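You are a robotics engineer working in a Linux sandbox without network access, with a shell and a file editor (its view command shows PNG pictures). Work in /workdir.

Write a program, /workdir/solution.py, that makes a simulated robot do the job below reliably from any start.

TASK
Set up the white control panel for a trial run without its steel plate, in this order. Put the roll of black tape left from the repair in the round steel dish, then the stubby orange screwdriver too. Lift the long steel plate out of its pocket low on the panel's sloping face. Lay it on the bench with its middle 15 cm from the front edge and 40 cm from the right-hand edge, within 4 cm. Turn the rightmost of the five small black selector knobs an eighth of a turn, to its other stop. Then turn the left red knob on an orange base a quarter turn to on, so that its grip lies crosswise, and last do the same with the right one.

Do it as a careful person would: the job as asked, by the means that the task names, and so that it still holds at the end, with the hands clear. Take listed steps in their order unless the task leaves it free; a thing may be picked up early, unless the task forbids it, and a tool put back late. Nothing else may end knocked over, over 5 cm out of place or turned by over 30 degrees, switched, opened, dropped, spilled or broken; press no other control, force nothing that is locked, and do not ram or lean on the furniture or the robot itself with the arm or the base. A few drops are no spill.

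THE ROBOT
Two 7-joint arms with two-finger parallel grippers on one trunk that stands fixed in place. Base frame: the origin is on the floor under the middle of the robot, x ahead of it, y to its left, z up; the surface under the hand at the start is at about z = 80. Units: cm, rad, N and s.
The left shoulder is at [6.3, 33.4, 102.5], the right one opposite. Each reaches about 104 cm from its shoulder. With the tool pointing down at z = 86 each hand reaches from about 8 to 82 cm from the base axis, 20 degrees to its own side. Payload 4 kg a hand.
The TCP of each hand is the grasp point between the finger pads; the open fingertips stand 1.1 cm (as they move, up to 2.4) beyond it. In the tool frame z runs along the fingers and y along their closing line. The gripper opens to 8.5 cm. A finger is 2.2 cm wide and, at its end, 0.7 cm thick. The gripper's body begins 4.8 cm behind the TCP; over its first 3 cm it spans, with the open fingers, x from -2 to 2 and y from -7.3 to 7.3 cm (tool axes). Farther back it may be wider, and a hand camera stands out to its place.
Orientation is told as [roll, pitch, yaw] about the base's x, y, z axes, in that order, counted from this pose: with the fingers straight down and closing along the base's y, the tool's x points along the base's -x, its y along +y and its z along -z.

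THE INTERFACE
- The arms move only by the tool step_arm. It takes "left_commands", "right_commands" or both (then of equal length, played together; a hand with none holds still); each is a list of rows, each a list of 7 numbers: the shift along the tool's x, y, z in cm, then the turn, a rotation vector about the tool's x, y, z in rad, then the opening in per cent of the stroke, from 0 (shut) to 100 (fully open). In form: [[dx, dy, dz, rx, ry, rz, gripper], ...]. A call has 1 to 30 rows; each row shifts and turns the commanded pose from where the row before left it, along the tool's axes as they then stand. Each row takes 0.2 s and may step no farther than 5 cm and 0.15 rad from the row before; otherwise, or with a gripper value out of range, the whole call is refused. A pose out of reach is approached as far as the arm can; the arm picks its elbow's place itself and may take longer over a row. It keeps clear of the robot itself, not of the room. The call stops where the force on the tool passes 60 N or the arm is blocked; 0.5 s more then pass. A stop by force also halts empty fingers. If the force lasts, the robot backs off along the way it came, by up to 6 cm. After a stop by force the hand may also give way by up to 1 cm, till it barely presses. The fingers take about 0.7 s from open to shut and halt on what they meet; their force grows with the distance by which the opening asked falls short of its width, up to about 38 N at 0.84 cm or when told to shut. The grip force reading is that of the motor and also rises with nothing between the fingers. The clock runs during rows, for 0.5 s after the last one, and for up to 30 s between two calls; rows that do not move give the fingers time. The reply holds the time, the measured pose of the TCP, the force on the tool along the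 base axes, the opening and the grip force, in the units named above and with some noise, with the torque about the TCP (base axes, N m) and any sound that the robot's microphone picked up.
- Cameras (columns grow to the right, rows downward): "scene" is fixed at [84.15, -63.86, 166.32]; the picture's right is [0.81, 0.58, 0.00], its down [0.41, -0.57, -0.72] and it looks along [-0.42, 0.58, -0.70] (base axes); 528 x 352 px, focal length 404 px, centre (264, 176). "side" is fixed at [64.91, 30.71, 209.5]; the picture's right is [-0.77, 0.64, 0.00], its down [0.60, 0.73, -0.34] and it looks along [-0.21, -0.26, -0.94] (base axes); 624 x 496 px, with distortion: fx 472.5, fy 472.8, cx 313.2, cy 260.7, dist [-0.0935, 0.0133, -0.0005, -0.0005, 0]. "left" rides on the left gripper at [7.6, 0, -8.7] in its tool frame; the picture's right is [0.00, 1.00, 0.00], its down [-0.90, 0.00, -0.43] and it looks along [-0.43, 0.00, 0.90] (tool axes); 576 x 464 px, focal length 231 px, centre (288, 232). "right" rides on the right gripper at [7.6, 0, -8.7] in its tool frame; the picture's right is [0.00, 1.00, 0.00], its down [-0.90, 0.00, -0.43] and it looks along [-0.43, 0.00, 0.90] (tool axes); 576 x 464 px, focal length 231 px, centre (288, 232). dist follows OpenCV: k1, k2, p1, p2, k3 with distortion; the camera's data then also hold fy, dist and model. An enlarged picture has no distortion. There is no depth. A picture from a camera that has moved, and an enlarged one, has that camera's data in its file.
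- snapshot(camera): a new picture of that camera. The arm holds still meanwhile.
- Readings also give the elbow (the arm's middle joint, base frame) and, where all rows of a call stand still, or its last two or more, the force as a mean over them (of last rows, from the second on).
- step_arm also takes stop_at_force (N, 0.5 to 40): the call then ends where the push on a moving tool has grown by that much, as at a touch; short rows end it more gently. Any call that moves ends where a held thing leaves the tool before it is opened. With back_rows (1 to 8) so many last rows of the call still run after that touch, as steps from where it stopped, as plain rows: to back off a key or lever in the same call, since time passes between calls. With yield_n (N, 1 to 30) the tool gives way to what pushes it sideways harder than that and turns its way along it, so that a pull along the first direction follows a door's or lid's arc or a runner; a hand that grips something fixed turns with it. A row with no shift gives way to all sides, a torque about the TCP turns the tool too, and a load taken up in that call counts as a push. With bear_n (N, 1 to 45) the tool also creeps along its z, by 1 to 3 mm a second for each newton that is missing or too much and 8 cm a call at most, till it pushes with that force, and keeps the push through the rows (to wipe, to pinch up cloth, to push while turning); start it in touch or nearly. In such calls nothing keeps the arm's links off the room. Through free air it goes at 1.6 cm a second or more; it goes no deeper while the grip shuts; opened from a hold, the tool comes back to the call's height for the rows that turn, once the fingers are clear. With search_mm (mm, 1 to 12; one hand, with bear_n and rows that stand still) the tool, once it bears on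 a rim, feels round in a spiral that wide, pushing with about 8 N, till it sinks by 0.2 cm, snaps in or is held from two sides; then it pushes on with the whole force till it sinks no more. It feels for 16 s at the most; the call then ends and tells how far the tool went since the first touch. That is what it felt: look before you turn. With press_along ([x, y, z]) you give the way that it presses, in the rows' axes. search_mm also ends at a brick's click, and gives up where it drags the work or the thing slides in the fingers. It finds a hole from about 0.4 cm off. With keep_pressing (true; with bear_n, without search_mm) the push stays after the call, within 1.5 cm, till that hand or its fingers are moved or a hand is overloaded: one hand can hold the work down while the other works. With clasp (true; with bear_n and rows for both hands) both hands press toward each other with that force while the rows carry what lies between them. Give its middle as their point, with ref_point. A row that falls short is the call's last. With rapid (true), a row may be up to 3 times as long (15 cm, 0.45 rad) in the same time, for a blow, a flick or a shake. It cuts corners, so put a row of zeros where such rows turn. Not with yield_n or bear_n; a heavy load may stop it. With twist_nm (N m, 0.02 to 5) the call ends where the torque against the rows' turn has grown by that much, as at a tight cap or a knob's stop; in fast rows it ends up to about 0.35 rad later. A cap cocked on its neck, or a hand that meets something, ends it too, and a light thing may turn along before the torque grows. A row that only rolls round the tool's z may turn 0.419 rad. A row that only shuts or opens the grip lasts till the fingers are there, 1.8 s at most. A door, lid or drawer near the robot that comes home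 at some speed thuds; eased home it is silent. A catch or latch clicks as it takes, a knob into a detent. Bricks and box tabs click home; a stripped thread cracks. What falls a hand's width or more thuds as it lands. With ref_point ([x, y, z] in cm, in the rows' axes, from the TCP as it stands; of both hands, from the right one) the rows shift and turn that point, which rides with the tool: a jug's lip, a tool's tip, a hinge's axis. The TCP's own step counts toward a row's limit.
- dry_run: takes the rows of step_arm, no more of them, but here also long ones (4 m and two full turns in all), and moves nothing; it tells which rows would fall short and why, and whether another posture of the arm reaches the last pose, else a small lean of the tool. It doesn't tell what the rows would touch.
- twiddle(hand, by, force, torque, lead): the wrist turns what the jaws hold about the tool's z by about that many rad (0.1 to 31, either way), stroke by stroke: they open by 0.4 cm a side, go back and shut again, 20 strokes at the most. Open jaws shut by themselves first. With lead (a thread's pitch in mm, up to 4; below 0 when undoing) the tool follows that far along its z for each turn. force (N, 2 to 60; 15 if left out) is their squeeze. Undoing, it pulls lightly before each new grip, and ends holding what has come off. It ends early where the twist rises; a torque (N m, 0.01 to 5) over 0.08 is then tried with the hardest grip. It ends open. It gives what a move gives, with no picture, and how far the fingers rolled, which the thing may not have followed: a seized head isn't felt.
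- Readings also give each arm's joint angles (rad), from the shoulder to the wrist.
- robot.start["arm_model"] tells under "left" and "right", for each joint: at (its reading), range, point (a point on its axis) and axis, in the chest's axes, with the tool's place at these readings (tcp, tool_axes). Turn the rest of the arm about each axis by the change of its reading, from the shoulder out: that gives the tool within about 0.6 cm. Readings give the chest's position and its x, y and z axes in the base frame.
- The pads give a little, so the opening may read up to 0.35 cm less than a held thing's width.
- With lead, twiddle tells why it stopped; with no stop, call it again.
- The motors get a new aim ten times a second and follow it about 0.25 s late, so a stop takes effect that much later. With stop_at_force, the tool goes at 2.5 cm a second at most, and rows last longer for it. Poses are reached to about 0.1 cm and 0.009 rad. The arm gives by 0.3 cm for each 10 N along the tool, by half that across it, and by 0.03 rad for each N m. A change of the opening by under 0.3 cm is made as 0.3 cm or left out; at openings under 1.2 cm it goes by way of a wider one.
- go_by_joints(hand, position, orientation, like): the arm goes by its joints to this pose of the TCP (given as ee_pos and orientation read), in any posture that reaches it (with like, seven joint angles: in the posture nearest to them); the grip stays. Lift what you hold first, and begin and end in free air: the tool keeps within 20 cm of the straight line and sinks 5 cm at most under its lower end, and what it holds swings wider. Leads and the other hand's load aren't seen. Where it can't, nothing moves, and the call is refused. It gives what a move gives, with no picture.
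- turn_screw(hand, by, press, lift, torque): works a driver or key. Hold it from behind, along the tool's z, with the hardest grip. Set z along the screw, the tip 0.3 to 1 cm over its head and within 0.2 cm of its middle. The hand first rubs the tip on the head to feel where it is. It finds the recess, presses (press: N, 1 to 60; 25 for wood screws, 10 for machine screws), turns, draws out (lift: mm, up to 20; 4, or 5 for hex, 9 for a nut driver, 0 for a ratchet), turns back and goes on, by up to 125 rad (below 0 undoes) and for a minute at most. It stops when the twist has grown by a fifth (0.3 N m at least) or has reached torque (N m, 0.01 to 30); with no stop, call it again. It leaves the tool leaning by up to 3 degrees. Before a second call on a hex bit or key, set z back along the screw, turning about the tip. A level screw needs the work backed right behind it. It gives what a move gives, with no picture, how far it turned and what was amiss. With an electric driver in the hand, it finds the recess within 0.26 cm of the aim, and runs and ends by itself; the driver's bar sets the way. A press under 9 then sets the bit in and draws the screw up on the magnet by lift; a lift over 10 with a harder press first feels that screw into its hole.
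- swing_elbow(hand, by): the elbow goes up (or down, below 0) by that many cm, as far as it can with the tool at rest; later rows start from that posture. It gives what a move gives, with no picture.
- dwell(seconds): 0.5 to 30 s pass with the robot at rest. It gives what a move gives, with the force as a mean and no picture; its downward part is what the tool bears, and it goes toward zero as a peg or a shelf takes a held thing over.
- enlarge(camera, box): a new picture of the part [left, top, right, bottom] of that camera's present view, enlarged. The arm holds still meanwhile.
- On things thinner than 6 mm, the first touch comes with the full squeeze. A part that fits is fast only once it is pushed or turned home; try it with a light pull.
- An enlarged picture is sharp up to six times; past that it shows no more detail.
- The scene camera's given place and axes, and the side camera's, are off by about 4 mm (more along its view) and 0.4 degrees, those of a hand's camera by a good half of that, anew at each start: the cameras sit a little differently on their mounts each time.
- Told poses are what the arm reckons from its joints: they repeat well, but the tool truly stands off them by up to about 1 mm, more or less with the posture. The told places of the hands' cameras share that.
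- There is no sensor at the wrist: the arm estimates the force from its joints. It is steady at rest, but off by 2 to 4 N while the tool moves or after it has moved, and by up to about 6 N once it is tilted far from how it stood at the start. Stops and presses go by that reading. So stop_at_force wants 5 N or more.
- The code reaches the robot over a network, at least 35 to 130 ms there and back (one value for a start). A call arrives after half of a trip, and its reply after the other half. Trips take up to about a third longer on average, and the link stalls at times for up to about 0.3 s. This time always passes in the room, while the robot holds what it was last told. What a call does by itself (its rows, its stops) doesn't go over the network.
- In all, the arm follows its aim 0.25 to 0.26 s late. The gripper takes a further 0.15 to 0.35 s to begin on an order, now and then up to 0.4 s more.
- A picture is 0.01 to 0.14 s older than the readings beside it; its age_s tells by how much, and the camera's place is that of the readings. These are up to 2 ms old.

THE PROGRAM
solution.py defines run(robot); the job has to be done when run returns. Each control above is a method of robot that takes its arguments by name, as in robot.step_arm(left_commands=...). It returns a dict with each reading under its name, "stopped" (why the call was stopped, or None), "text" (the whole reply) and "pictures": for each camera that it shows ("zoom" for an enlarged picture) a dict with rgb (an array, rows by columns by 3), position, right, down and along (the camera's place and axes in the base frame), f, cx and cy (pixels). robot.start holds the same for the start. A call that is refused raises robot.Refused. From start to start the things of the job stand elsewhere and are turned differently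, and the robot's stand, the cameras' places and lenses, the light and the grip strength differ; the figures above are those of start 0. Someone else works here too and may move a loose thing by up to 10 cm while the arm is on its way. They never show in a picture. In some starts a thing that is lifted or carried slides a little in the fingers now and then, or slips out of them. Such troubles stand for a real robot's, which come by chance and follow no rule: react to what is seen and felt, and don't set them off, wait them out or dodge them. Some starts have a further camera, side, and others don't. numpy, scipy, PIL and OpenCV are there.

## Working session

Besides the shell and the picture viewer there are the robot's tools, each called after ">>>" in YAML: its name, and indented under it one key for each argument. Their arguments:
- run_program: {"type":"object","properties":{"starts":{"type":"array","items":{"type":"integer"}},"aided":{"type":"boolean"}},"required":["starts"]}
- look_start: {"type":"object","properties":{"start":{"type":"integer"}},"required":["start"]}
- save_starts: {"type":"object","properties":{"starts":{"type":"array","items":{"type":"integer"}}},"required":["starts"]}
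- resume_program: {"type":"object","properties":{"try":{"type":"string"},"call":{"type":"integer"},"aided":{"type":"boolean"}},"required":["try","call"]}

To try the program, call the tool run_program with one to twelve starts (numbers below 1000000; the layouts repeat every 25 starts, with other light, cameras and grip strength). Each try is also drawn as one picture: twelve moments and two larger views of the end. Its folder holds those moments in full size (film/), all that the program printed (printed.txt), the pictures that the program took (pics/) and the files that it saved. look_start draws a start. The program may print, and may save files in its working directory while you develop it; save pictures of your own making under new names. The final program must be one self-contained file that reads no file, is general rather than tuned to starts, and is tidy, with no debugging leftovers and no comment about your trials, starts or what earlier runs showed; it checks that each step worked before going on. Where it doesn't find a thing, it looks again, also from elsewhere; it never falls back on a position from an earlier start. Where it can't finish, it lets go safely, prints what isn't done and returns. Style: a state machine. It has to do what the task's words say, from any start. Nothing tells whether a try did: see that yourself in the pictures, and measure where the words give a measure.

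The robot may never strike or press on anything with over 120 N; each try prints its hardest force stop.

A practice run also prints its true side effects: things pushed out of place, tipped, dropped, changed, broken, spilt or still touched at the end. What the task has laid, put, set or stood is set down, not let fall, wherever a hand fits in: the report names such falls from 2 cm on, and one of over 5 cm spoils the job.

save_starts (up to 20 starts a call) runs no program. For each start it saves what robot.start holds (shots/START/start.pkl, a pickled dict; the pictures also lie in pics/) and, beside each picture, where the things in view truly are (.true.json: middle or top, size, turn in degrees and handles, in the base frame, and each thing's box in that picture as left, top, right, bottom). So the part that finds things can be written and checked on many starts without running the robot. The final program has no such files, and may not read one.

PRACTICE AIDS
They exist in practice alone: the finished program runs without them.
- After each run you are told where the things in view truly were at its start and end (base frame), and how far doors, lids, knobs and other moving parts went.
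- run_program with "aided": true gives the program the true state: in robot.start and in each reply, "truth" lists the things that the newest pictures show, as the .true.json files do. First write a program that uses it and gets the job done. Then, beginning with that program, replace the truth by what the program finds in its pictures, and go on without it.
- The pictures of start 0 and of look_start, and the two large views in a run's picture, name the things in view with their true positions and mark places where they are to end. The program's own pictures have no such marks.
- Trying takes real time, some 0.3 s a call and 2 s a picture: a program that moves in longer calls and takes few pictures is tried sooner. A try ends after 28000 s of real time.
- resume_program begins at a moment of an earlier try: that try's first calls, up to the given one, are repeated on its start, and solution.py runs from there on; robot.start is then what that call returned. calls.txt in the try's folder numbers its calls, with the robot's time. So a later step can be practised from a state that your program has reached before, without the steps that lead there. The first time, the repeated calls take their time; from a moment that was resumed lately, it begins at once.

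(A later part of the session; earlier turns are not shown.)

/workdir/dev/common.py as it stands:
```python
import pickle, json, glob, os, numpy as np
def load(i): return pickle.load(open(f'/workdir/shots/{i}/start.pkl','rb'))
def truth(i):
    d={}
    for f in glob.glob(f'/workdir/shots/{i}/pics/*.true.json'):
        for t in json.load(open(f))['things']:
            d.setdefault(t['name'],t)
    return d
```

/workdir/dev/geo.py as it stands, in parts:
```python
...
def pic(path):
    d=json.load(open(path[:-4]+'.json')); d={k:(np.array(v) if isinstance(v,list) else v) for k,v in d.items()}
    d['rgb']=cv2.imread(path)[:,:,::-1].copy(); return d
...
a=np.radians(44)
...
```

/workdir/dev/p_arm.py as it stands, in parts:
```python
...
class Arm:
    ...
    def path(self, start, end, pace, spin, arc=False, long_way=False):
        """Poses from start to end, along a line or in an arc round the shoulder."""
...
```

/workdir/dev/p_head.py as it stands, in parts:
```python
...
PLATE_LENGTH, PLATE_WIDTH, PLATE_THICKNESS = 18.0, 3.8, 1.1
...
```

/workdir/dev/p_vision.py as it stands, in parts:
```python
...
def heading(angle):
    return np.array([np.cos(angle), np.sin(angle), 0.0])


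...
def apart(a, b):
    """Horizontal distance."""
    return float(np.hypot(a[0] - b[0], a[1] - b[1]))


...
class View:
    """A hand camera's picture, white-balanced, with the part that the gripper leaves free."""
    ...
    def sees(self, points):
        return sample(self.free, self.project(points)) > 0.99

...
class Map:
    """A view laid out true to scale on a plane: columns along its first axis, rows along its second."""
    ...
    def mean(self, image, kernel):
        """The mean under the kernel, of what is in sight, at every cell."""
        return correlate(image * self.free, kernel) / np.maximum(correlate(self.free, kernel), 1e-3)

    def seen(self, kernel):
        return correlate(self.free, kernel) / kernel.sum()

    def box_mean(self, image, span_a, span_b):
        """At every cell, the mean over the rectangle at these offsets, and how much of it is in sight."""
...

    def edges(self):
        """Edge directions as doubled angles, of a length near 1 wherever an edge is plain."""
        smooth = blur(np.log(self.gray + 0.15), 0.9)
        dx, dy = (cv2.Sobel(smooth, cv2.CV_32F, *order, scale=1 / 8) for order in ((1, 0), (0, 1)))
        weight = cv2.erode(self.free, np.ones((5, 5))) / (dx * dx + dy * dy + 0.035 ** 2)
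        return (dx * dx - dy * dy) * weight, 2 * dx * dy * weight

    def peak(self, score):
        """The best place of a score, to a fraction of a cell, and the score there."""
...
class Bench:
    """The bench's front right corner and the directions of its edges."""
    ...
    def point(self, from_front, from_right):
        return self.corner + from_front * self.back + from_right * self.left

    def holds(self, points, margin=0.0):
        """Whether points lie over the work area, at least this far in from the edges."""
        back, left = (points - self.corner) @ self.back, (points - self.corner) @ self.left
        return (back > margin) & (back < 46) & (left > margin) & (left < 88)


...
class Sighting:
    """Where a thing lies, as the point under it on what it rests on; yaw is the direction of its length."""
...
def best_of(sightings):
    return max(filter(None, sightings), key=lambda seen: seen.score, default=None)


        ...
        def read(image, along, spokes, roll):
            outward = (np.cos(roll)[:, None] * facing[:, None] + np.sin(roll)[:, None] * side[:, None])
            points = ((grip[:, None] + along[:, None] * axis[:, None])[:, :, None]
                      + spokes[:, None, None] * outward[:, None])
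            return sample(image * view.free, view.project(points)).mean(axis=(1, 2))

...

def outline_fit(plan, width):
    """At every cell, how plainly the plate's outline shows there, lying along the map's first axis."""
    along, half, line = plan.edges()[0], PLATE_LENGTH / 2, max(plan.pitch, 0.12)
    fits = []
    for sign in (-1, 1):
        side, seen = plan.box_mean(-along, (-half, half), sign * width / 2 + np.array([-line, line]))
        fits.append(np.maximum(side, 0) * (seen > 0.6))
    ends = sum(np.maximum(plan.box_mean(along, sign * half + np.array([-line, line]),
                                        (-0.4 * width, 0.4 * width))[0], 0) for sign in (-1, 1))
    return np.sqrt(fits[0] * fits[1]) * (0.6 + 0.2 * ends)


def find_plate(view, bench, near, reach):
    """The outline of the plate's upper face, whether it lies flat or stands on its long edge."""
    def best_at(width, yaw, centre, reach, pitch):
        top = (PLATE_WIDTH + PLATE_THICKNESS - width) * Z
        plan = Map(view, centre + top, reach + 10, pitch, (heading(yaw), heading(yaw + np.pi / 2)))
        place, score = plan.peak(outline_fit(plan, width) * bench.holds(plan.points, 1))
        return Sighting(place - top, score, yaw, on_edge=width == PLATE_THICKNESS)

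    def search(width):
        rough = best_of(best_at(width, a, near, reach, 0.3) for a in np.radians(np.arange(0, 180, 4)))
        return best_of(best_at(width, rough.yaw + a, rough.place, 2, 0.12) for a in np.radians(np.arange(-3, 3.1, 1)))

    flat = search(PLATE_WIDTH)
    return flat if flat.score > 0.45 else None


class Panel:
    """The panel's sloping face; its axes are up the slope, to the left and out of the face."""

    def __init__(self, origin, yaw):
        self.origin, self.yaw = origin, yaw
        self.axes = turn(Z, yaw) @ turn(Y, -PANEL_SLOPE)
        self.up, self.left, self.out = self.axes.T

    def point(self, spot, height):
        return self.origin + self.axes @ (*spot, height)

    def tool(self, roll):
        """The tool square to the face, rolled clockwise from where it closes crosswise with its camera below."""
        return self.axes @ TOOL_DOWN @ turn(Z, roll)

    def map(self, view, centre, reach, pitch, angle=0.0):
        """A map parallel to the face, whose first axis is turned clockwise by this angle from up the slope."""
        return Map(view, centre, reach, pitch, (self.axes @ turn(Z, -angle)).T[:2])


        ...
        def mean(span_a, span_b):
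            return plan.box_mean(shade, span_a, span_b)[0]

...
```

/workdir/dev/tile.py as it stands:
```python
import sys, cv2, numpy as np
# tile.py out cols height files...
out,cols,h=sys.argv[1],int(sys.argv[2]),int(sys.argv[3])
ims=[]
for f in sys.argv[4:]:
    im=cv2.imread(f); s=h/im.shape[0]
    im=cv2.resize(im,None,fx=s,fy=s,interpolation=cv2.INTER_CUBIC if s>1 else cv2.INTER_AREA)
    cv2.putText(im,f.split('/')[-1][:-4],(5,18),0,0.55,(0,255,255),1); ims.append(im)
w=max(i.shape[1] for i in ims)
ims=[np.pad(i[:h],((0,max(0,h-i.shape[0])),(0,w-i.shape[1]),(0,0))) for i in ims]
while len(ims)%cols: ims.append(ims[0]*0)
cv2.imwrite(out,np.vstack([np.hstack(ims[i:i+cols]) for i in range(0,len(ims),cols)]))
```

>>> run_program:
  starts: [0,1,2,3]

```text
start 0: the program ran to its end; ended at 188 s after 134 calls; force stops 0; side effects: none; picture: runs/009_start0/film.png
truly, at the start (base frame, cm): insulating tape middle [16.2, 22.2, 80.9], turned -2.0 degrees; steel parts dish middle [27.5, -29.3, 82.1], turned 139.0 degrees; stubby screwdriver middle [31.3, 9.3, 81.6], turned 174.0 degrees; steel armature plate middle [63.6, -15.1, 92.0], turned -90.0 degrees; bench front strip top [27.0, 12.0, 80.0], turned -90.0 degrees; fifth selector knob middle [75.0, -23.2, 105.3], turned to 0.0 degrees (shut 0.0, open 45.0); left isolator knob middle [69.0, -14.3, 100.6], turned to 0.0 degrees (shut 0.0, open 90.0); right isolator knob middle [69.1, -22.6, 100.6], turned to 0.0 degrees (shut 0.0, open 90.0); first selector knob middle [75.0, 3.6, 105.3], turned to 0.0 degrees (shut 0.0, open 45.0); mains lead middle [46.9, 11.6, 80.5]; second selector knob middle [75.0, -3.1, 105.3], turned to 0.0 degrees (shut 0.0, open 45.0); third selector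 knob middle [75.0, -9.8, 105.3], turned to 0.0 degrees (shut 0.0, open 45.0); mains lead connector middle [42.8, 24.4, 81.0], turned 0.0 degrees; first breaker switch middle [80.2, 4.4, 109.5], turned to -0.0 degrees (shut 0.0, open 76.0); second breaker switch middle [80.2, 2.6, 109.5], turned to -0.0 degrees (shut 0.0, open 76.0); third breaker switch middle [80.2, 0.8, 109.5], turned to -0.0 degrees (shut 0.0, open 76.0)
truly, at the end (base frame, cm): insulating tape middle [25.1, -27.6, 82.3], turned -27.0 degrees; steel parts dish middle [27.5, -29.3, 82.1], turned 139.0 degrees; stubby screwdriver middle [28.2, -31.4, 83.0], turned -160.0 degrees; steel armature plate middle [29.1, -4.6, 80.5], turned -89.0 degrees; bench front strip top [27.0, 12.0, 80.0], turned -90.0 degrees; fifth selector knob middle [75.0, -23.2, 105.3], turned to 45.0 degrees (shut 0.0, open 45.0); left isolator knob middle [69.0, -14.3, 100.5], turned to 90.0 degrees (shut 0.0, open 90.0); right isolator knob middle [69.1, -22.6, 100.6], turned to 90.0 degrees (shut 0.0, open 90.0); bolt middle [22.0, 74.0, 80.9], turned -20.0 degrees; wing nut middle [30.0, 73.5, 81.0], turned -40.0 degrees; nut middle [36.0, 72.0, 80.4], turned -80.0 degrees; sponge middle [45.0, 65.0, 81.6]; mains lead plug middle [48.3, 55.0, 82.5], turned -90.0 degrees; cartridge fuse middle [51.0, 71.0, 81.1], turned 0.0 degrees; cartridge fuse middle [51.0, 74.2, 81.1], turned 0.0 degrees; duster cloth middle [27.2, 91.8, 80.1], its own corners [[15.4, 102.5, 80.1], [16.4, 80.7, 80.2], [38.3, 81.6, 80.2], [37.4, 103.3, 80.1]], 100% lying open
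truly, parts that move: fifth selector knob turns from 0 (shut) to 45 (open) degrees: 0 at the start, 0 to 45 on the way, 45 at the end; left isolator knob turns from 0 (shut) to 90 (open) degrees: 0 at the start, 0 to 90 on the way, 90 at the end; right isolator knob turns from 0 (shut) to 90 (open) degrees: 0 at the start, 0 to 90 on the way, 90 at the end; first selector knob turns from 0 (shut) to 45 (open) degrees: 0 at the start, 0 to 0 on the way, 0 at the end; second selector knob turns from 0 (shut) to 45 (open) degrees: 0 at the start, 0 to 0 on the way, 0 at the end; third selector knob turns from 0 (shut) to 45 (open) degrees: 0 at the start, 0 to 0 on the way, 0 at the end; first breaker switch turns from 0 (shut) to 76 (open) degrees: -0 at the start, -0 to -0 on the way, -0 at the end; second breaker switch turns from 0 (shut) to 76 (open) degrees: -0 at the start, -0 to -0 on the way, -0 at the end
   0.0 s  survey
   8.4 s  find tape
      ~ tape ([16.35, 22.03, 80.0], 0.34, 0)
  18.0 s  pick tape
      ~ tape ([16.38, 22.17, 80.0], 0.4, 0)
  29.3 s  put tape
      . merit [np.float64(3.73), np.float64(3.72), np.float64(3.74), np.float64(3.74)] tilt 14
      ~ dish ([27.61, -29.34, 80.0], 0.92, 0)
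      . set down at -0.03 [ 25.25 -27.51  84.51]
  44.5 s  find tape
      ~ dish ([27.68, -29.56, 80.0], 0.85, 0)
      ~ tape ([25.1, -27.87, 81.4], 0.33, 0)
  47.0 s  find screwdriver
      ~ screwdriver ([33.64, 8.95, 80.0], 0.6, -5)
  50.9 s  pick screwdriver
      ~ screwdriver ([33.81, 9.16, 80.0], 0.68, -4)
  61.6 s  put screwdriver
      . merit [np.float64(1.44), np.float64(1.41), np.float64(1.19), np.float64(1.25)] tilt 15
      ~ dish ([27.7, -29.3, 80.0], 0.73, 0)
      ~ dish ([27.71, -29.28, 80.0], 0.73, 0)
      ~ tape ([25.26, -27.54, 81.4], 0.27, 0)
      . set down at 0.05 [ 31.25 -30.23  84.37]
  75.1 s  find screwdriver
      ~ dish ([27.89, -29.18, 80.0], 0.85, 0)
      ~ screwdriver ([30.62, -30.32, 81.4], 0.66, 18)
  77.9 s  find panel
      . panel 15 [56.34 25.92 18.83] 0.0007 [ 3.60e-02 -2.34e-01 -9.87e-02  8.00e-04  1.50e-03 -1.00e-04] 0.026
  96.4 s  find plate
  96.4 s  lift plate
      ~ pocket ([62.32, -14.94, 93.28], 0.68, 0)
      . face at 0.26
 112.3 s  put plate
      . plate down at -0.09
 127.6 s  find plate
      ~ plate ([29.05, -4.42, 80.0], 0.61, 90)
 129.4 s  turn selector
      . knob [ 0.07 -0.1   0.  ] -1.5 1.46
      . gap 0.85 click [-2.3, -2.5, -0.2] [0.25, 0.27, 1.11]
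      . knob [-0.06 -0.   -0.  ] 45.0 1.35
 147.0 s  turn left knob
      . knob [-0.03 -0.04 -0.4 ] -0.1 0.64
      . gap 1.44 click [-2.5, -1.3, -0.9] [-0.16, -0.05, 0.52]
      . knob [-0.03 -0.   -0.4 ] 90.4 0.53
 162.7 s  turn right knob
      . knob [ 0.03 -0.02 -0.4 ] -0.5 0.64
      . gap 1.4 click [-1.6, -3.4, -0.3] [0.11, -0.02, 0.93]
      . knob [-0.05 -0.03 -0.4 ] 90.7 0.52
 180.4 s  review
      ~ plate ([29.1, -4.36, 80.0], 0.52, 90)
      ~ dish ([27.66, -29.29, 80.0], 0.86, 0)
      ~ dish ([27.64, -29.26, 80.0], 0.86, 0)
      ~ tape ([25.05, -27.54, 81.4], 0.25, 0)
      ~ dish ([27.63, -29.26, 80.0], 0.85, 0)
      ~ screwdriver ([30.31, -30.48, 81.4], 0.67, 19)
The job is done.

start 1: the program ran to its end; ended at 228 s after 167 calls; force stops 0; side effects: none; picture: runs/009_start1/film.png
truly, at the start (base frame, cm): insulating tape middle [30.1, 21.2, 80.9], turned 4.0 degrees; steel parts dish middle [34.3, -25.1, 82.1], turned -133.0 degrees; stubby screwdriver middle [35.2, 6.9, 81.6], turned 154.0 degrees; steel armature plate middle [68.6, -10.1, 92.0], turned -90.0 degrees; bench front strip top [32.0, 17.0, 80.0], turned -90.0 degrees; fifth selector knob middle [80.0, -18.2, 105.3], turned to 0.0 degrees (shut 0.0, open 45.0); left isolator knob middle [74.0, -9.3, 100.6], turned to 0.0 degrees (shut 0.0, open 90.0); right isolator knob middle [74.1, -17.6, 100.6], turned to 0.0 degrees (shut 0.0, open 90.0); mains lead middle [51.9, 16.6, 80.5]
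truly, at the end (base frame, cm): insulating tape middle [31.7, -23.6, 82.3], turned -25.0 degrees; steel parts dish middle [34.3, -25.1, 82.1], turned -133.0 degrees; stubby screwdriver middle [35.9, -26.4, 83.0], turned 92.0 degrees; steel armature plate middle [32.6, 1.2, 80.5], turned -89.0 degrees; bench front strip top [32.0, 17.0, 80.0], turned -90.0 degrees; fifth selector knob middle [80.0, -18.2, 105.3], turned to 45.0 degrees (shut 0.0, open 45.0); left isolator knob middle [74.0, -9.3, 100.5], turned to 90.0 degrees (shut 0.0, open 90.0); right isolator knob middle [74.1, -17.6, 100.6], turned to 90.0 degrees (shut 0.0, open 90.0)
truly, parts that move: fifth selector knob turns from 0 (shut) to 45 (open) degrees: 0 at the start, -0.6 to 45 on the way, 45 at the end; left isolator knob turns from 0 (shut) to 90 (open) degrees: 0 at the start, 0 to 90 on the way, 90 at the end; right isolator knob turns from 0 (shut) to 90 (open) degrees: 0 at the start, 0 to 90 on the way, 90 at the end; bench socket knob turns from -45 (shut) to 45 (open) degrees: 45 at the start, 45 to 45 on the way, 45 at the end; supply changeover knob turns from -45 (shut) to 45 (open) degrees: -45 at the start, -45 to -45 on the way, -45 at the end; second selector knob turns from 0 (shut) to 45 (open) degrees: 0 at the start, 0 to 0 on the way, 0 at the end; first selector knob turns from 0 (shut) to 45 (open) degrees: 0 at the start, 0 to 0 on the way, 0 at the end; fourth selector knob turns from 0 (shut) to 45 (open) degrees: 0 at the start, 0 to 0 on the way, 0 at the end
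   0.0 s  survey
   0.0 s  find tape
      ~ tape ([30.0, 21.25, 80.0], 0.32, 0)
  16.1 s  pick tape
      ~ tape ([30.03, 21.25, 80.0], 0.39, 0)
  27.1 s  put tape
      . merit [np.float64(3.19), np.float64(3.19), np.float64(3.19), np.float64(3.15)] tilt 0
      ~ dish ([34.21, -25.02, 80.0], 0.87, 0)
      . set down at -0.0 [ 31.68 -23.59  83.82]
  41.6 s  find tape
      ~ dish ([34.5, -25.12, 80.0], 0.87, 0)
      ~ tape ([31.73, -23.6, 81.4], 0.33, 0)
  43.9 s  find screwdriver
      ~ screwdriver ([37.15, 5.99, 80.0], 0.71, -25)
  47.1 s  pick screwdriver
      ~ screwdriver ([37.1, 5.93, 80.0], 0.76, -28)
  57.3 s  put screwdriver
      . merit [np.float64(1.34), np.float64(1.32), np.float64(1.19), np.float64(1.36)] tilt 0
      ~ dish ([34.43, -25.32, 80.0], 0.75, 0)
      ~ dish ([34.45, -25.3, 80.0], 0.75, 0)
      ~ tape None
      . set down at 0.0 [ 35.88 -28.6   84.29]
  71.2 s  find screwdriver
      ~ dish ([34.47, -24.92, 80.0], 0.85, 0)
      ~ screwdriver ([35.93, -28.57, 81.4], 0.74, -91)
  73.4 s  find panel
      . panel 15 [56.45 25.37 18.97] 0.0061 [-0.0816  0.0283  0.0119 -0.0023 -0.0007 -0.0001] 0.025
  88.2 s  find plate
  88.2 s  lift plate
      ~ pocket ([67.21, -10.13, 93.47], 0.72, 0)
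      . face at 0.03
 105.0 s  put plate
      . plate down at 0.26
 120.1 s  find plate
      ~ plate ([32.6, 1.19, 80.0], 0.64, 91)
 121.9 s  turn selector
      . knob [-0.   -0.03  0.  ] -1.5 1.42
      . gap 0.86 click [1.6, 0.8, 1.7] [0.11, 0.32, -0.08]
      . knob [-0.   -0.02 -0.  ] 43.5 1.36
 139.6 s  turn left knob
      . knob [-0.03  0.05 -0.4 ] -0.6 0.66
      . gap 1.36 click [1.8, 1.9, 0.3] [0.17, -0.03, 0.16]
      . knob [-0.04  0.01 -0.4 ] 90.9 0.56
 155.2 s  turn right knob
      . knob [-0.02  0.05 -0.4 ] -0.3 0.65
      . gap 1.33 click [-2.3, 1.2, -0.1] [-0.2, -0.11, 0.04]
      . knob [-0.04  0.01 -0.4 ] 90.9 0.54
 171.8 s  review
      ~ plate None
      ~ plate None
      ~ plate None
      ~ plate None
      ~ plate None
      ~ plate None
      ~ plate None
          setback: the plate is not to be seen
 223.7 s  review
      ~ plate ([32.76, 1.35, 80.0], 0.54, 91)
      ~ dish ([34.55, -25.04, 80.0], 0.81, 0)
      ~ dish ([34.56, -25.01, 80.0], 0.81, 0)
      ~ tape ([31.83, -23.66, 81.4], 0.27, 0)
      ~ dish ([34.69, -25.27, 80.0], 0.8, 0)
      ~ screwdriver ([36.72, -28.47, 81.4], 0.61, -70)
The job is done.

start 2: the program ran to its end; ended at 182 s after 125 calls; force stops 0; side effects: none; picture: runs/009_start2/film.png
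truly, at the start (base frame, cm): insulating tape middle [31.3, 23.4, 80.9], turned 175.0 degrees; steel parts dish middle [29.2, -23.4, 82.1], turned 87.0 degrees; stubby screwdriver middle [35.5, 10.7, 81.6], turned 142.0 degrees; steel armature plate middle [63.6, -10.1, 92.0], turned -90.0 degrees; bench front strip top [27.0, 17.0, 80.0], turned -90.0 degrees; fifth selector knob middle [75.0, -18.2, 105.3], turned to 0.0 degrees (shut 0.0, open 45.0); left isolator knob middle [69.0, -9.3, 100.6], turned to 0.0 degrees (shut 0.0, open 90.0); right isolator knob middle [69.1, -17.6, 100.6], turned to 0.0 degrees (shut 0.0, open 90.0); first selector knob middle [75.0, 8.6, 105.3], turned to 0.0 degrees (shut 0.0, open 45.0); second selector knob middle [75.0, 1.9, 105.3], turned to 0.0 degrees (shut 0.0, open 45.0); mains lead middle [46.9, 16.6, 80.5]; fourth selector knob middle [75.0, -11.5, 105.3], turned to 0.0 degrees (shut 0.0, open 45.0)
truly, at the end (base frame, cm): insulating tape middle [26.3, -22.7, 82.3], turned 156.0 degrees; steel parts dish middle [29.2, -23.4, 82.1], turned 87.0 degrees; stubby screwdriver middle [30.8, -22.5, 83.0], turned 116.0 degrees; steel armature plate middle [28.4, 0.7, 80.5], turned -91.0 degrees; bench front strip top [27.0, 17.0, 80.0], turned -90.0 degrees; fifth selector knob middle [75.0, -18.2, 105.3], turned to 45.0 degrees (shut 0.0, open 45.0); left isolator knob middle [69.0, -9.3, 100.5], turned to 90.0 degrees (shut 0.0, open 90.0); right isolator knob middle [69.1, -17.6, 100.6], turned to 90.0 degrees (shut 0.0, open 90.0); bolt middle [22.0, 79.0, 80.9], turned -20.0 degrees; wing nut middle [30.0, 78.5, 81.0], turned -40.0 degrees; nut middle [36.0, 77.0, 80.4], turned -80.0 degrees; sponge middle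 [45.0, 70.0, 81.6]; mains lead plug middle [48.3, 60.0, 82.5], turned -90.0 degrees; bench socket knob middle [52.0, 52.5, 83.2], turned to 45.0 degrees (shut -45.0, open 45.0); cartridge fuse middle [51.0, 76.0, 81.1], turned 0.0 degrees; cartridge fuse middle [51.0, 79.2, 81.1], turned 0.0 degrees
truly, parts that move: fifth selector knob turns from 0 (shut) to 45 (open) degrees: 0 at the start, 0 to 45 on the way, 45 at the end; left isolator knob turns from 0 (shut) to 90 (open) degrees: 0 at the start, 0 to 90 on the way, 90 at the end; right isolator knob turns from 0 (shut) to 90 (open) degrees: 0 at the start, 0 to 90 on the way, 90 at the end; first selector knob turns from 0 (shut) to 45 (open) degrees: 0 at the start, 0 to 0 on the way, 0 at the end; second selector knob turns from 0 (shut) to 45 (open) degrees: 0 at the start, 0 to 0 on the way, 0 at the end; fourth selector knob turns from 0 (shut) to 45 (open) degrees: 0 at the start, 0 to 0 on the way, 0 at the end; bench socket knob turns from -45 (shut) to 45 (open) degrees: 45 at the start, 45 to 45 on the way, 45 at the end; supply changeover knob turns from -45 (shut) to 45 (open) degrees: -45 at the start, -45 to -45 on the way, -45 at the end
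   0.0 s  survey
   0.0 s  find tape
      ~ tape ([31.22, 23.07, 80.0], 0.32, 0)
  15.6 s  pick tape
      ~ tape ([31.19, 23.09, 80.0], 0.37, 0)
  26.4 s  put tape
      . merit [np.float64(3.48), np.float64(3.47), np.float64(3.44), np.float64(3.45)] tilt 8
      ~ dish ([28.92, -23.63, 80.0], 0.86, 0)
      . set down at -0.0 [ 26.19 -22.52  84.17]
  40.4 s  find tape
      ~ dish ([29.07, -23.67, 80.0], 0.88, 0)
      ~ tape ([25.98, -22.97, 81.4], 0.31, 0)
  42.7 s  find screwdriver
      ~ screwdriver ([37.14, 9.13, 80.0], 0.65, -36)
  46.4 s  pick screwdriver
      ~ screwdriver ([36.86, 9.2, 80.0], 0.74, -41)
  56.4 s  put screwdriver
      . merit [np.float64(1.37), np.float64(1.32), np.float64(1.52), np.float64(1.23)] tilt 8
      ~ dish ([28.91, -23.58, 80.0], 0.77, 0)
      ~ dish ([28.91, -23.6, 80.0], 0.79, 0)
      ~ tape None
      . set down at 0.03 [ 32.11 -24.34  84.37]
  70.1 s  find screwdriver
      ~ dish ([28.99, -23.51, 80.0], 0.82, 0)
      ~ screwdriver ([31.55, -24.72, 81.4], 0.64, -66)
  73.0 s  find panel
      . panel 14 [56.9  25.58 18.81] -0.0006 [ 0.2019  0.0767  0.0413 -0.0016  0.0023 -0.0011] 0.049
  88.7 s  find plate
  88.7 s  lift plate
      ~ pocket ([62.42, -10.11, 93.34], 0.7, 0)
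      . face at 0.24
 105.0 s  put plate
      . plate down at 0.36
 120.3 s  find plate
      ~ plate ([28.59, 0.78, 80.0], 0.47, 87)
 122.3 s  turn selector
      . knob [ 0.    0.02 -0.  ] 0.0 1.42
      . gap 0.84 click [-0.3, 0.5, -0.1] [-0.43, -0.1, 0.53]
      . knob [ 0.   -0.08  0.  ] 43.5 1.28
 140.3 s  turn left knob
      . knob [-0.05  0.04 -0.4 ] -0.2 0.67
      . gap 1.44 click [-2.0, 0.3, 3.4] [-0.33, -0.2, 0.46]
      . knob [-0.04 -0.07 -0.4 ] 90.8 0.53
 156.5 s  turn right knob
      . knob [-0.01 -0.01 -0.4 ] -0.2 0.66
      . gap 1.36 click [-2.7, 1.1, 4.3] [-0.33, -0.05, 0.56]
      . knob [-0.04 -0.04 -0.4 ] 90.7 0.5
 174.0 s  review
      ~ plate ([28.33, 0.83, 80.0], 0.5, 89)
      ~ dish ([29.23, -23.5, 80.0], 0.83, 0)
      ~ dish ([29.26, -23.51, 80.0], 0.83, 0)
      ~ tape ([26.11, -22.79, 81.4], 0.24, 0)
      ~ dish ([29.22, -23.49, 80.0], 0.83, 0)
      ~ screwdriver ([31.72, -24.75, 81.4], 0.64, -63)
The job is done.

start 3: the program ran to its end; ended at 177 s after 128 calls; force stops 0; side effects: none; picture: runs/009_start3/film.png
truly, at the start (base frame, cm): insulating tape middle [17.5, 9.6, 80.9], turned 69.0 degrees; steel parts dish middle [22.1, -20.2, 82.1], turned 131.0 degrees; stubby screwdriver middle [35.6, 1.6, 81.6], turned 82.0 degrees; steel armature plate middle [63.6, -10.1, 92.0], turned -90.0 degrees; bench front strip top [27.0, 17.0, 80.0], turned -90.0 degrees; fifth selector knob middle [75.0, -18.2, 105.3], turned to 0.0 degrees (shut 0.0, open 45.0); left isolator knob middle [69.0, -9.3, 100.6], turned to 0.0 degrees (shut 0.0, open 90.0); right isolator knob middle [69.1, -17.6, 100.6], turned to 0.0 degrees (shut 0.0, open 90.0); first selector knob middle [75.0, 8.6, 105.3], turned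 to 0.0 degrees (shut 0.0, open 45.0); second selector knob middle [75.0, 1.9, 105.3], turned to 0.0 degrees (shut 0.0, open 45.0); mains lead middle [46.9, 16.6, 80.5]; third selector knob middle [75.0, -4.8, 105.3], turned to 0.0 degrees (shut 0.0, open 45.0); second breaker switch middle [80.2, 7.6, 109.5], turned to -0.0 degrees (shut 0.0, open 76.0); third breaker switch middle [80.2, 5.8, 109.5], turned to -0.0 degrees (shut 0.0, open 76.0); first breaker switch middle [80.2, 9.4, 109.5], turned to -0.0 degrees (shut 0.0, open 76.0); fourth breaker switch middle [80.2, 4.0, 109.5], turned to -0.0 degrees (shut 0.0, open 76.0)
truly, at the end (base frame, cm): insulating tape middle [20.1, -22.3, 82.3], turned -19.0 degrees; steel parts dish middle [22.1, -20.2, 82.1], turned 131.0 degrees; stubby screwdriver middle [23.5, -19.1, 83.0], turned 173.0 degrees; steel armature plate middle [29.2, 1.2, 80.5], turned -90.0 degrees; bench front strip top [27.0, 17.0, 80.0], turned -90.0 degrees; fifth selector knob middle [75.0, -18.2, 105.3], turned to 45.0 degrees (shut 0.0, open 45.0); left isolator knob middle [69.0, -9.3, 100.5], turned to 90.0 degrees (shut 0.0, open 90.0); right isolator knob middle [69.1, -17.6, 100.6], turned to 90.0 degrees (shut 0.0, open 90.0); bolt middle [22.0, 79.0, 80.9], turned -20.0 degrees; wing nut middle [30.0, 78.5, 81.0], turned -40.0 degrees; nut middle [36.0, 77.0, 80.4], turned -80.0 degrees; sponge middle [45.0, 70.0, 81.6]; mains lead plug middle [48.3, 60.0, 82.5], turned -90.0 degrees; bench socket knob middle [52.0, 52.5, 83.2], turned to 45.0 degrees (shut -45.0, open 45.0); cartridge fuse middle [51.0, 76.0, 81.1], turned 0.0 degrees; cartridge fuse middle [51.0, 79.2, 81.1], turned 0.0 degrees
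truly, parts that move: fifth selector knob turns from 0 (shut) to 45 (open) degrees: 0 at the start, 0 to 45 on the way, 45 at the end; left isolator knob turns from 0 (shut) to 90 (open) degrees: 0 at the start, 0 to 90 on the way, 90 at the end; right isolator knob turns from 0 (shut) to 90 (open) degrees: 0 at the start, 0 to 90 on the way, 90 at the end; first selector knob turns from 0 (shut) to 45 (open) degrees: 0 at the start, 0 to 0 on the way, 0 at the end; second selector knob turns from 0 (shut) to 45 (open) degrees: 0 at the start, 0 to 0 on the way, 0 at the end; third selector knob turns from 0 (shut) to 45 (open) degrees: 0 at the start, 0 to 0 on the way, 0 at the end; second breaker switch turns from 0 (shut) to 76 (open) degrees: -0 at the start, -0 to -0 on the way, -0 at the end; third breaker switch turns from 0 (shut) to 76 (open) degrees: -0 at the start, -0 to -0 on the way, -0 at the end
   0.0 s  survey
   7.7 s  find tape
      ~ tape ([17.69, 9.67, 80.0], 0.32, 0)
  16.7 s  pick tape
      ~ tape ([17.74, 9.67, 80.0], 0.36, 0)
  27.5 s  put tape
      . merit [np.float64(3.88), np.float64(3.81), np.float64(3.88), np.float64(3.84)] tilt 16
      ~ dish ([21.95, -19.87, 80.0], 0.61, 0)
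      . set down at -0.34 [ 20.35 -22.17  84.25]
  41.2 s  find tape
      ~ dish ([22.44, -20.35, 80.0], 0.85, 0)
      ~ tape ([20.11, -22.48, 81.4], 0.35, 0)
  43.7 s  find screwdriver
      ~ dish ([22.49, -20.42, 80.0], 0.56, 0)
      ~ screwdriver ([35.3, -0.68, 80.0], 0.67, -100)
  46.7 s  pick screwdriver
      ~ dish None
      ~ screwdriver ([35.37, -0.66, 80.0], 0.73, -101)
  56.7 s  put screwdriver
      . merit [np.float64(1.4), np.float64(1.37), np.float64(1.31), np.float64(1.4)] tilt 17
      ~ dish ([22.26, -20.27, 80.0], 0.74, 0)
      ~ dish ([22.25, -20.26, 80.0], 0.73, 0)
      ~ tape ([20.13, -22.22, 81.4], 0.37, 0)
      . set down at 0.09 [ 26.2  -19.31  84.42]
  68.9 s  find screwdriver
      ~ dish ([22.52, -20.19, 80.0], 0.84, 0)
      ~ screwdriver ([25.94, -19.36, 81.4], 0.63, 8)
  71.5 s  find panel
      . panel 15 [56.25 25.25 18.86] 0.0002 [-0.1221 -0.0366 -0.0199  0.0004  0.0002 -0.0006] 0.021
  86.7 s  find plate
  86.7 s  lift plate
      ~ pocket ([62.24, -10.01, 93.29], 0.67, 0)
      . face at 0.13
 102.2 s  put plate
      . plate down at 0.1
 117.3 s  find plate
      ~ plate ([29.21, 1.12, 80.0], 0.46, 90)
 119.2 s  turn selector
      . knob [ 0.04 -0.03  0.  ] 1.5 1.65
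      . gap 0.84 click [-1.4, 1.4, -0.5] [-0.75, -0.18, 0.27]
      . knob [ 0.02 -0.02  0.  ] 45.0 1.51
 136.3 s  turn left knob
      . knob [-0.03 -0.03 -0.4 ] -0.2 0.64
      . gap 1.28 click [-4.6, 2.6, -0.8] [-0.72, -0.23, -0.08]
      . knob [-0.04 -0.03 -0.4 ] 90.8 0.57
 152.2 s  turn right knob
      . knob [ 0.02 -0.07 -0.4 ] -0.3 0.64
      . gap 1.45 click [-6.5, -1.6, -0.6] [-0.48, -0.3, -0.01]
      . knob [-0.07  0.09 -0.4 ] 91.0 0.59
 169.0 s  review
      ~ plate ([29.14, 1.33, 80.0], 0.51, 90)
      ~ dish ([22.28, -20.27, 80.0], 0.82, 0)
      ~ dish ([22.31, -20.3, 80.0], 0.83, 0)
      ~ tape ([19.99, -22.37, 81.4], 0.34, 0)
      ~ dish ([22.28, -20.28, 80.0], 0.84, 0)
      ~ screwdriver ([25.73, -19.36, 81.4], 0.7, 2)
The job is done.
```

```bash
cd /workdir && ls runs/009_start1/pics | grep -E "(right|left).png" | tr '\n' ' '; ls runs/009_start3/pics | grep -E "(right|left).png" | tr '\n' ' '; python3 - <<'E'
import glob,os
def last(run,n): return sorted(f for f in glob.glob(f'runs/{run}/pics/*.png') if 'zoom' not in f)[-n:]
fs=last('009_start1',10)+last('009_start3',3)[:2]
os.system('python3 dev/tile.py /tmp/m.png 4 400 '+' '.join(fs))
E
```

```text
000_left.png 000_right.png 001_right.png 002_left.png 009_right.png 012_right.png 021_right.png 031_right.png 034_right.png 038_right.png 047_right.png 056_right.png 060_right.png 064_right.png 067_right.png 071_right.png 074_right.png 097_right.png 147_right.png 151_right.png 154_right.png 157_right.png 160_right.png 164_right.png 167_right.png 170_right.png 173_right.png 177_right.png 184_left.png 187_left.png 192_left.png 196_left.png 000_left.png 000_right.png 001_right.png 002_left.png 008_right.png 012_right.png 016_right.png 025_right.png 035_right.png 038_right.png 041_right.png 050_right.png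 060_right.png 064_right.png 067_right.png 071_right.png 074_right.png 078_right.png 100_right.png 150_right.png 153_right.png 
```

View /tmp/m.png

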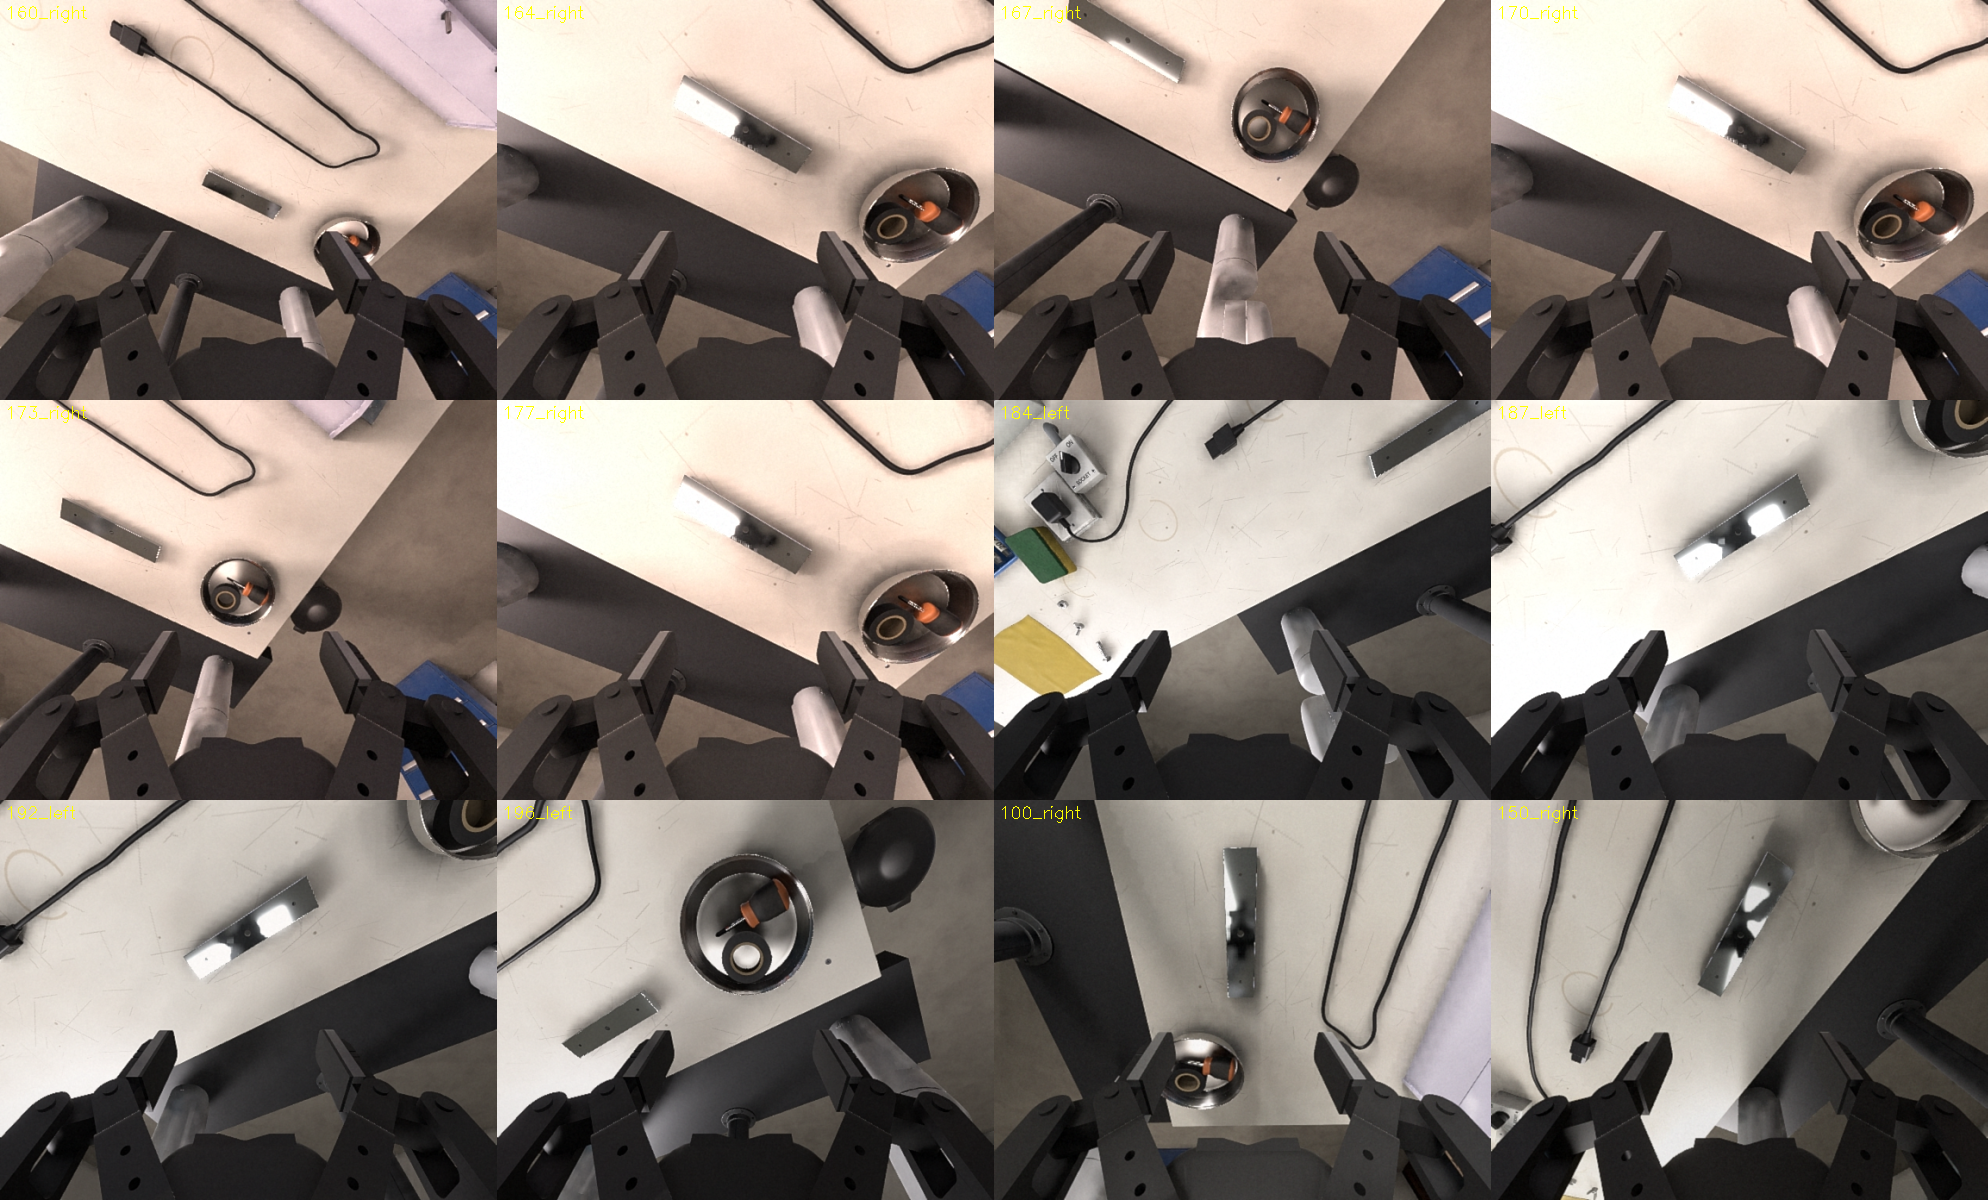

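```bash
cd /workdir/dev && cat > x_dbg.py <<'E'


def DBG(*a):
    with open("dbg.txt", "a") as f:
        print("      .", *a, file=f)


def LOG(name, seen):
    DBG("~", name, None if seen is None else (seen.place.round(2).tolist(), round(float(seen.score), 2), round(float(np.degrees(seen.yaw)))))


_print = print


def print(*a, **k):
    if "file" in k:
        return _print(*a, **k)
    with open("dbg.txt", "a") as f:
        _print(*a, file=f)
    if " s  " not in str(a[0]):
        _print(*a)
E
cat > t_plate.py <<'E'
from common import *
import geo,sys,time
exec(open('p_head.py').read()+open('p_vision.py').read())
runs={'009_start0':((14,-44),(29.1,-4.6),90),'009_start1':((19,-39),(32.6,1.2),90),'009_start2':((14,-39),(28.4,.7),90),'009_start3':((14,-39),(29.2,1.2),90),'007_start0':((14,-44),(29.9,-4.3),130)}
pos=[];neg=[]
for r,(c,p,first) in runs.items():
    b=Bench(np.array([*c,80.]),0)
    for f in sorted(glob.glob(f'/workdir/runs/{r}/pics/*.png')):
        n=os.path.basename(f)
        if not ('right' in n or 'left' in n) or n.startswith('000'): continue
        v=View(geo.pic(f),8.5)
        t=time.time()
        s=find_plate(v,b,b.point(20,36),30)
        vis=v.sees(np.array([[p[0],p[1]+d,81] for d in (-8,0,8)])).all()
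        here=int(n[:3])>=first
        sc=s.score if s else 0
        if here and vis:
            pos.append(sc); print(r,n,'POS',round(sc,2),None if s is None else ((s.place[:2]-p).round(1),round(np.degrees(s.yaw)),s.on_edge),'slant',round(apart(v.position,p)),round(time.time()-t,1))
        elif not here:
            neg.append(sc)
            if sc>0.25: print(r,n,'neg',round(sc,2),(s.place-b.corner).round(),round(np.degrees(s.yaw)),s.on_edge)
print(np.sort(pos).round(2),np.sort(neg)[-12:].round(2))
E
sed -i 's/return flat if flat.score > 0.45 else None/return flat if flat.score > 0.0 else None/' p_vision.py; python3 t_plate.py
```

```text
009_start0 029_right.png neg 0.39 [ 3. 10.  0.] 89 False
009_start0 042_right.png neg 0.29 [28. 69.  0.] 106 False
009_start0 055_right.png neg 0.26 [21. 14. -0.] 26 False
009_start0 065_right.png neg 0.27 [ 3. 21.  0.] 94 False
009_start0 107_right.png POS 0.61 (array([-0.1, -0.1]), 90, False) slant 4 1.2
009_start0 156_right.png POS 0.52 (array([-0. ,  0.5]), 90, False) slant 3 0.9
009_start1 021_right.png neg 0.26 [16.  3.  0.] 175 False
009_start1 034_right.png neg 0.26 [28. 69.  0.] 103 False
009_start1 097_right.png POS 0.65 (array([0.1, 0.1]), 91, False) slant 3 1.2
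009_start1 147_right.png POS 0.4 (array([-0.1, -0. ]), 92, False) slant 3 1.1
009_start1 151_right.png POS 0.42 (array([ 0.1, -0.1]), 91, False) slant 3 1.0
009_start1 154_right.png POS 0.65 (array([ 0.1, -0.1]), 92, False) slant 8 0.8
009_start1 157_right.png POS 0.4 (array([-0.1, -0.1]), 93, False) slant 3 0.8
009_start1 160_right.png POS 0.69 (array([ 0.1, -0.1]), 92, False) slant 18 0.9
009_start1 164_right.png POS 0.44 (array([ 0.1, -0.1]), 91, False) slant 3 0.8
009_start1 167_right.png POS 0.52 (array([-0., -0.]), 93, False) slant 21 0.8
009_start1 170_right.png POS 0.4 (array([-0. , -0.1]), 92, False) slant 3 0.9
009_start1 173_right.png POS 0.75 (array([ 0. , -0.2]), 91, False) slant 26 0.8
009_start1 177_right.png POS 0.39 (array([-0.1, -0.1]), 93, False) slant 3 0.8
009_start1 187_left.png POS 0.43 (array([0.2, 0.1]), 91, False) slant 3 0.8
009_start1 192_left.png POS 0.53 (array([0.2, 0.2]), 91, False) slant 3 0.8
009_start2 009_right.png neg 0.27 [29. 63.  0.] 98 False
009_start2 096_right.png POS 0.62 (array([-0.2,  0.2]), 89, False) slant 3 0.9
009_start2 145_right.png POS 0.52 (array([0.2, 0.1]), 89, False) slant 3 0.9
009_start3 001_right.png neg 0.25 [30. 63.  0.] 99 False
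009_start3 012_right.png neg 0.31 [25. 44.  0.] 97 False
009_start3 041_right.png neg 0.36 [27. 34.  0.] 95 False
009_start3 100_right.png POS 0.45 (array([ 0.1, -0.1]), 89, False) slant 3 0.8
009_start3 150_right.png POS 0.51 (array([-0.2,  0.1]), 90, False) slant 3 0.9
007_start0 009_right.png neg 0.28 [30. 63. -0.] 98 False
007_start0 033_right.png neg 0.39 [ 2. 20.  0.] 91 False
007_start0 042_left.png neg 0.27 [30. 64.  0.] 101 False
007_start0 045_left.png neg 0.26 [29. 62.  0.] 97 False
007_start0 073_left.png neg 0.31 [ 3. 21.  0.] 90 False
007_start0 091_left.png neg 0.37 [ 3. 20.  0.] 89 False
007_start0 137_right.png POS 0.74 (array([-0.1, -0.2]), 91, False) slant 3 0.9
[0.39 0.4  0.4  0.4  0.42 0.43 0.44 0.45 0.51 0.52 0.52 0.52 0.53 0.61
 0.62 0.65 0.65 0.69 0.74 0.75] [0.26 0.27 0.27 0.27 0.28 0.29 0.31 0.31 0.36 0.37 0.39 0.39]
```

```bash
cd /workdir/dev && python3 - <<'E'
s=open('p_vision.py').read()
old=s[s.index('def outline_fit('):s.index('class Panel:')]
new='''def outline_fit(plan, width):
    """At every cell, how plainly the plate's outline shows all round it, lying along the map's first axis."""
    along, half, line = plan.edges(0.02)[0], PLATE_LENGTH / 2, np.array([-1, 1]) * max(plan.pitch, 0.12)
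    stretches = []
    for sign in (-1, 1):
        stretches += [plan.box_mean(-along, (start, start + half / 2), sign * width / 2 + line)[0]
                      for start in np.arange(-half, half - 1, half / 2)]
        stretches.append(plan.box_mean(along, sign * half + line, (-0.4 * width, 0.4 * width))[0])
    return np.exp(np.mean(np.log(np.maximum(stretches, 0.03)), axis=0))


def find_plate(view, bench, near, reach):
    """The outline of the plate's upper face, whether it lies flat or stands on its long edge."""
    def best_at(width, yaw, centre, reach, pitch):
        top = (PLATE_WIDTH + PLATE_THICKNESS - width) * Z
        plan = Map(view, centre + top, reach + 10, pitch, (heading(yaw), heading(yaw + np.pi / 2)))
        place, score = plan.peak(outline_fit(plan, width) * bench.holds(plan.points, 1))
        return Sighting(place - top, score, yaw, on_edge=width == PLATE_THICKNESS)

    def search(width):
        rough = best_of(best_at(width, a, near, reach, 0.3) for a in np.radians(np.arange(0, 180, 4)))
        return best_of(best_at(width, rough.yaw + a, rough.place, 2, 0.15) for a in np.radians(np.arange(-3, 3.1, 1)))

    flat = search(PLATE_WIDTH)
    return flat if flat.score > 0.0 else None


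'''
s=s.replace(old,new)
s=s.replace('''    def edges(self):
        """Edge directions as doubled angles, of a length near 1 wherever an edge is plain."""''','''    def edges(self, faint=0.035):
        """Edge directions as doubled angles, of a length near 1 wherever the slope is more than faint."""''').replace("dy * dy + 0.035 ** 2)","dy * dy + faint ** 2)")
open('p_vision.py','w').write(s)
E
python3 t_plate.py
```

```text
009_start0 001_right.png neg 0.29 [32. 87. -0.] 123 False
009_start0 002_left.png neg 0.28 [30. 65.  0.] 105 False
009_start0 029_right.png neg 0.31 [ 3. 10.  0.] 89 False
009_start0 107_right.png POS 0.79 (array([-0.1, -0.1]), 91, False) slant 4 1.6
009_start0 156_right.png POS 0.69 (array([-0.1,  0.5]), 90, False) slant 3 1.7
009_start1 001_right.png neg 0.28 [29. 64.  0.] 99 False
009_start1 097_right.png POS 0.78 (array([0.1, 0.1]), 91, False) slant 3 1.4
009_start1 147_right.png POS 0.58 (array([-0.1, -0. ]), 91, False) slant 3 1.4
009_start1 151_right.png POS 0.58 (array([ 0., -0.]), 91, False) slant 3 1.5
009_start1 154_right.png POS 0.81 (array([ 0.1, -0.1]), 92, False) slant 8 1.4
009_start1 157_right.png POS 0.58 (array([-0.1, -0.1]), 92, False) slant 3 1.4
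009_start1 160_right.png POS 0.85 (array([ 0., -0.]), 92, False) slant 18 1.4
009_start1 164_right.png POS 0.58 (array([0.1, 0. ]), 91, False) slant 3 1.4
009_start1 167_right.png POS 0.74 (array([ 0. , -0.1]), 92, False) slant 21 1.4
009_start1 170_right.png POS 0.51 (array([-0.1, -0.1]), 92, False) slant 3 1.3
009_start1 173_right.png POS 0.86 (array([ 0. , -0.1]), 91, False) slant 26 1.3
009_start1 177_right.png POS 0.47 (array([ 0., -0.]), 91, False) slant 3 1.4
009_start1 187_left.png POS 0.6 (array([0.1, 0.1]), 92, False) slant 3 1.4
009_start1 192_left.png POS 0.72 (array([0.2, 0.2]), 91, False) slant 3 1.6
009_start2 001_right.png neg 0.29 [30. 63.  0.] 99 False
009_start2 009_right.png neg 0.28 [30. 63.  0.] 103 False
009_start2 034_right.png neg 0.27 [30. 63.  0.] 103 False
009_start2 047_right.png neg 0.27 [21. 14. -0.] 93 False
009_start2 096_right.png POS 0.69 (array([0.1, 0.3]), 85, False) slant 3 1.4
009_start2 145_right.png POS 0.69 (array([0.2, 0.1]), 89, False) slant 3 1.5
009_start3 001_right.png neg 0.31 [30. 64. -0.] 99 False
009_start3 002_left.png neg 0.25 [45. 45.  0.] 90 False
009_start3 008_right.png neg 0.27 [24. 32.  0.] 113 False
009_start3 012_right.png neg 0.26 [ 2. 38. -0.] 89 False
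009_start3 035_right.png neg 0.28 [ 2. 10.  0.] 93 False
009_start3 038_right.png neg 0.3 [25. 31.  0.] 116 False
009_start3 041_right.png neg 0.36 [26. 38. -0.] 96 False
009_start3 060_right.png neg 0.26 [ 2. 10. -0.] 93 False
009_start3 100_right.png POS 0.58 (array([ 0.2, -0.2]), 91, False) slant 3 1.6
009_start3 150_right.png POS 0.66 (array([-0.2,  0.2]), 90, False) slant 3 1.5
007_start0 001_right.png neg 0.29 [32. 87.  0.] 123 False
007_start0 002_left.png neg 0.28 [30. 65.  0.] 105 False
007_start0 009_right.png neg 0.27 [30. 63.  0.] 99 False
007_start0 042_left.png neg 0.32 [30. 64.  0.] 101 False
007_start0 057_left.png neg 0.25 [6. 8. 0.] 118 False
007_start0 073_left.png neg 0.28 [ 3. 14.  0.] 89 False
007_start0 091_left.png neg 0.25 [ 3. 13.  0.] 90 False
007_start0 137_right.png POS 0.9 (array([-0.1, -0.2]), 91, False) slant 3 1.8
[0.47 0.51 0.58 0.58 0.58 0.58 0.58 0.6  0.66 0.69 0.69 0.69 0.72 0.74
 0.78 0.79 0.81 0.85 0.86 0.9 ] [0.28 0.28 0.28 0.28 0.29 0.29 0.29 0.3  0.31 0.31 0.32 0.36]
```

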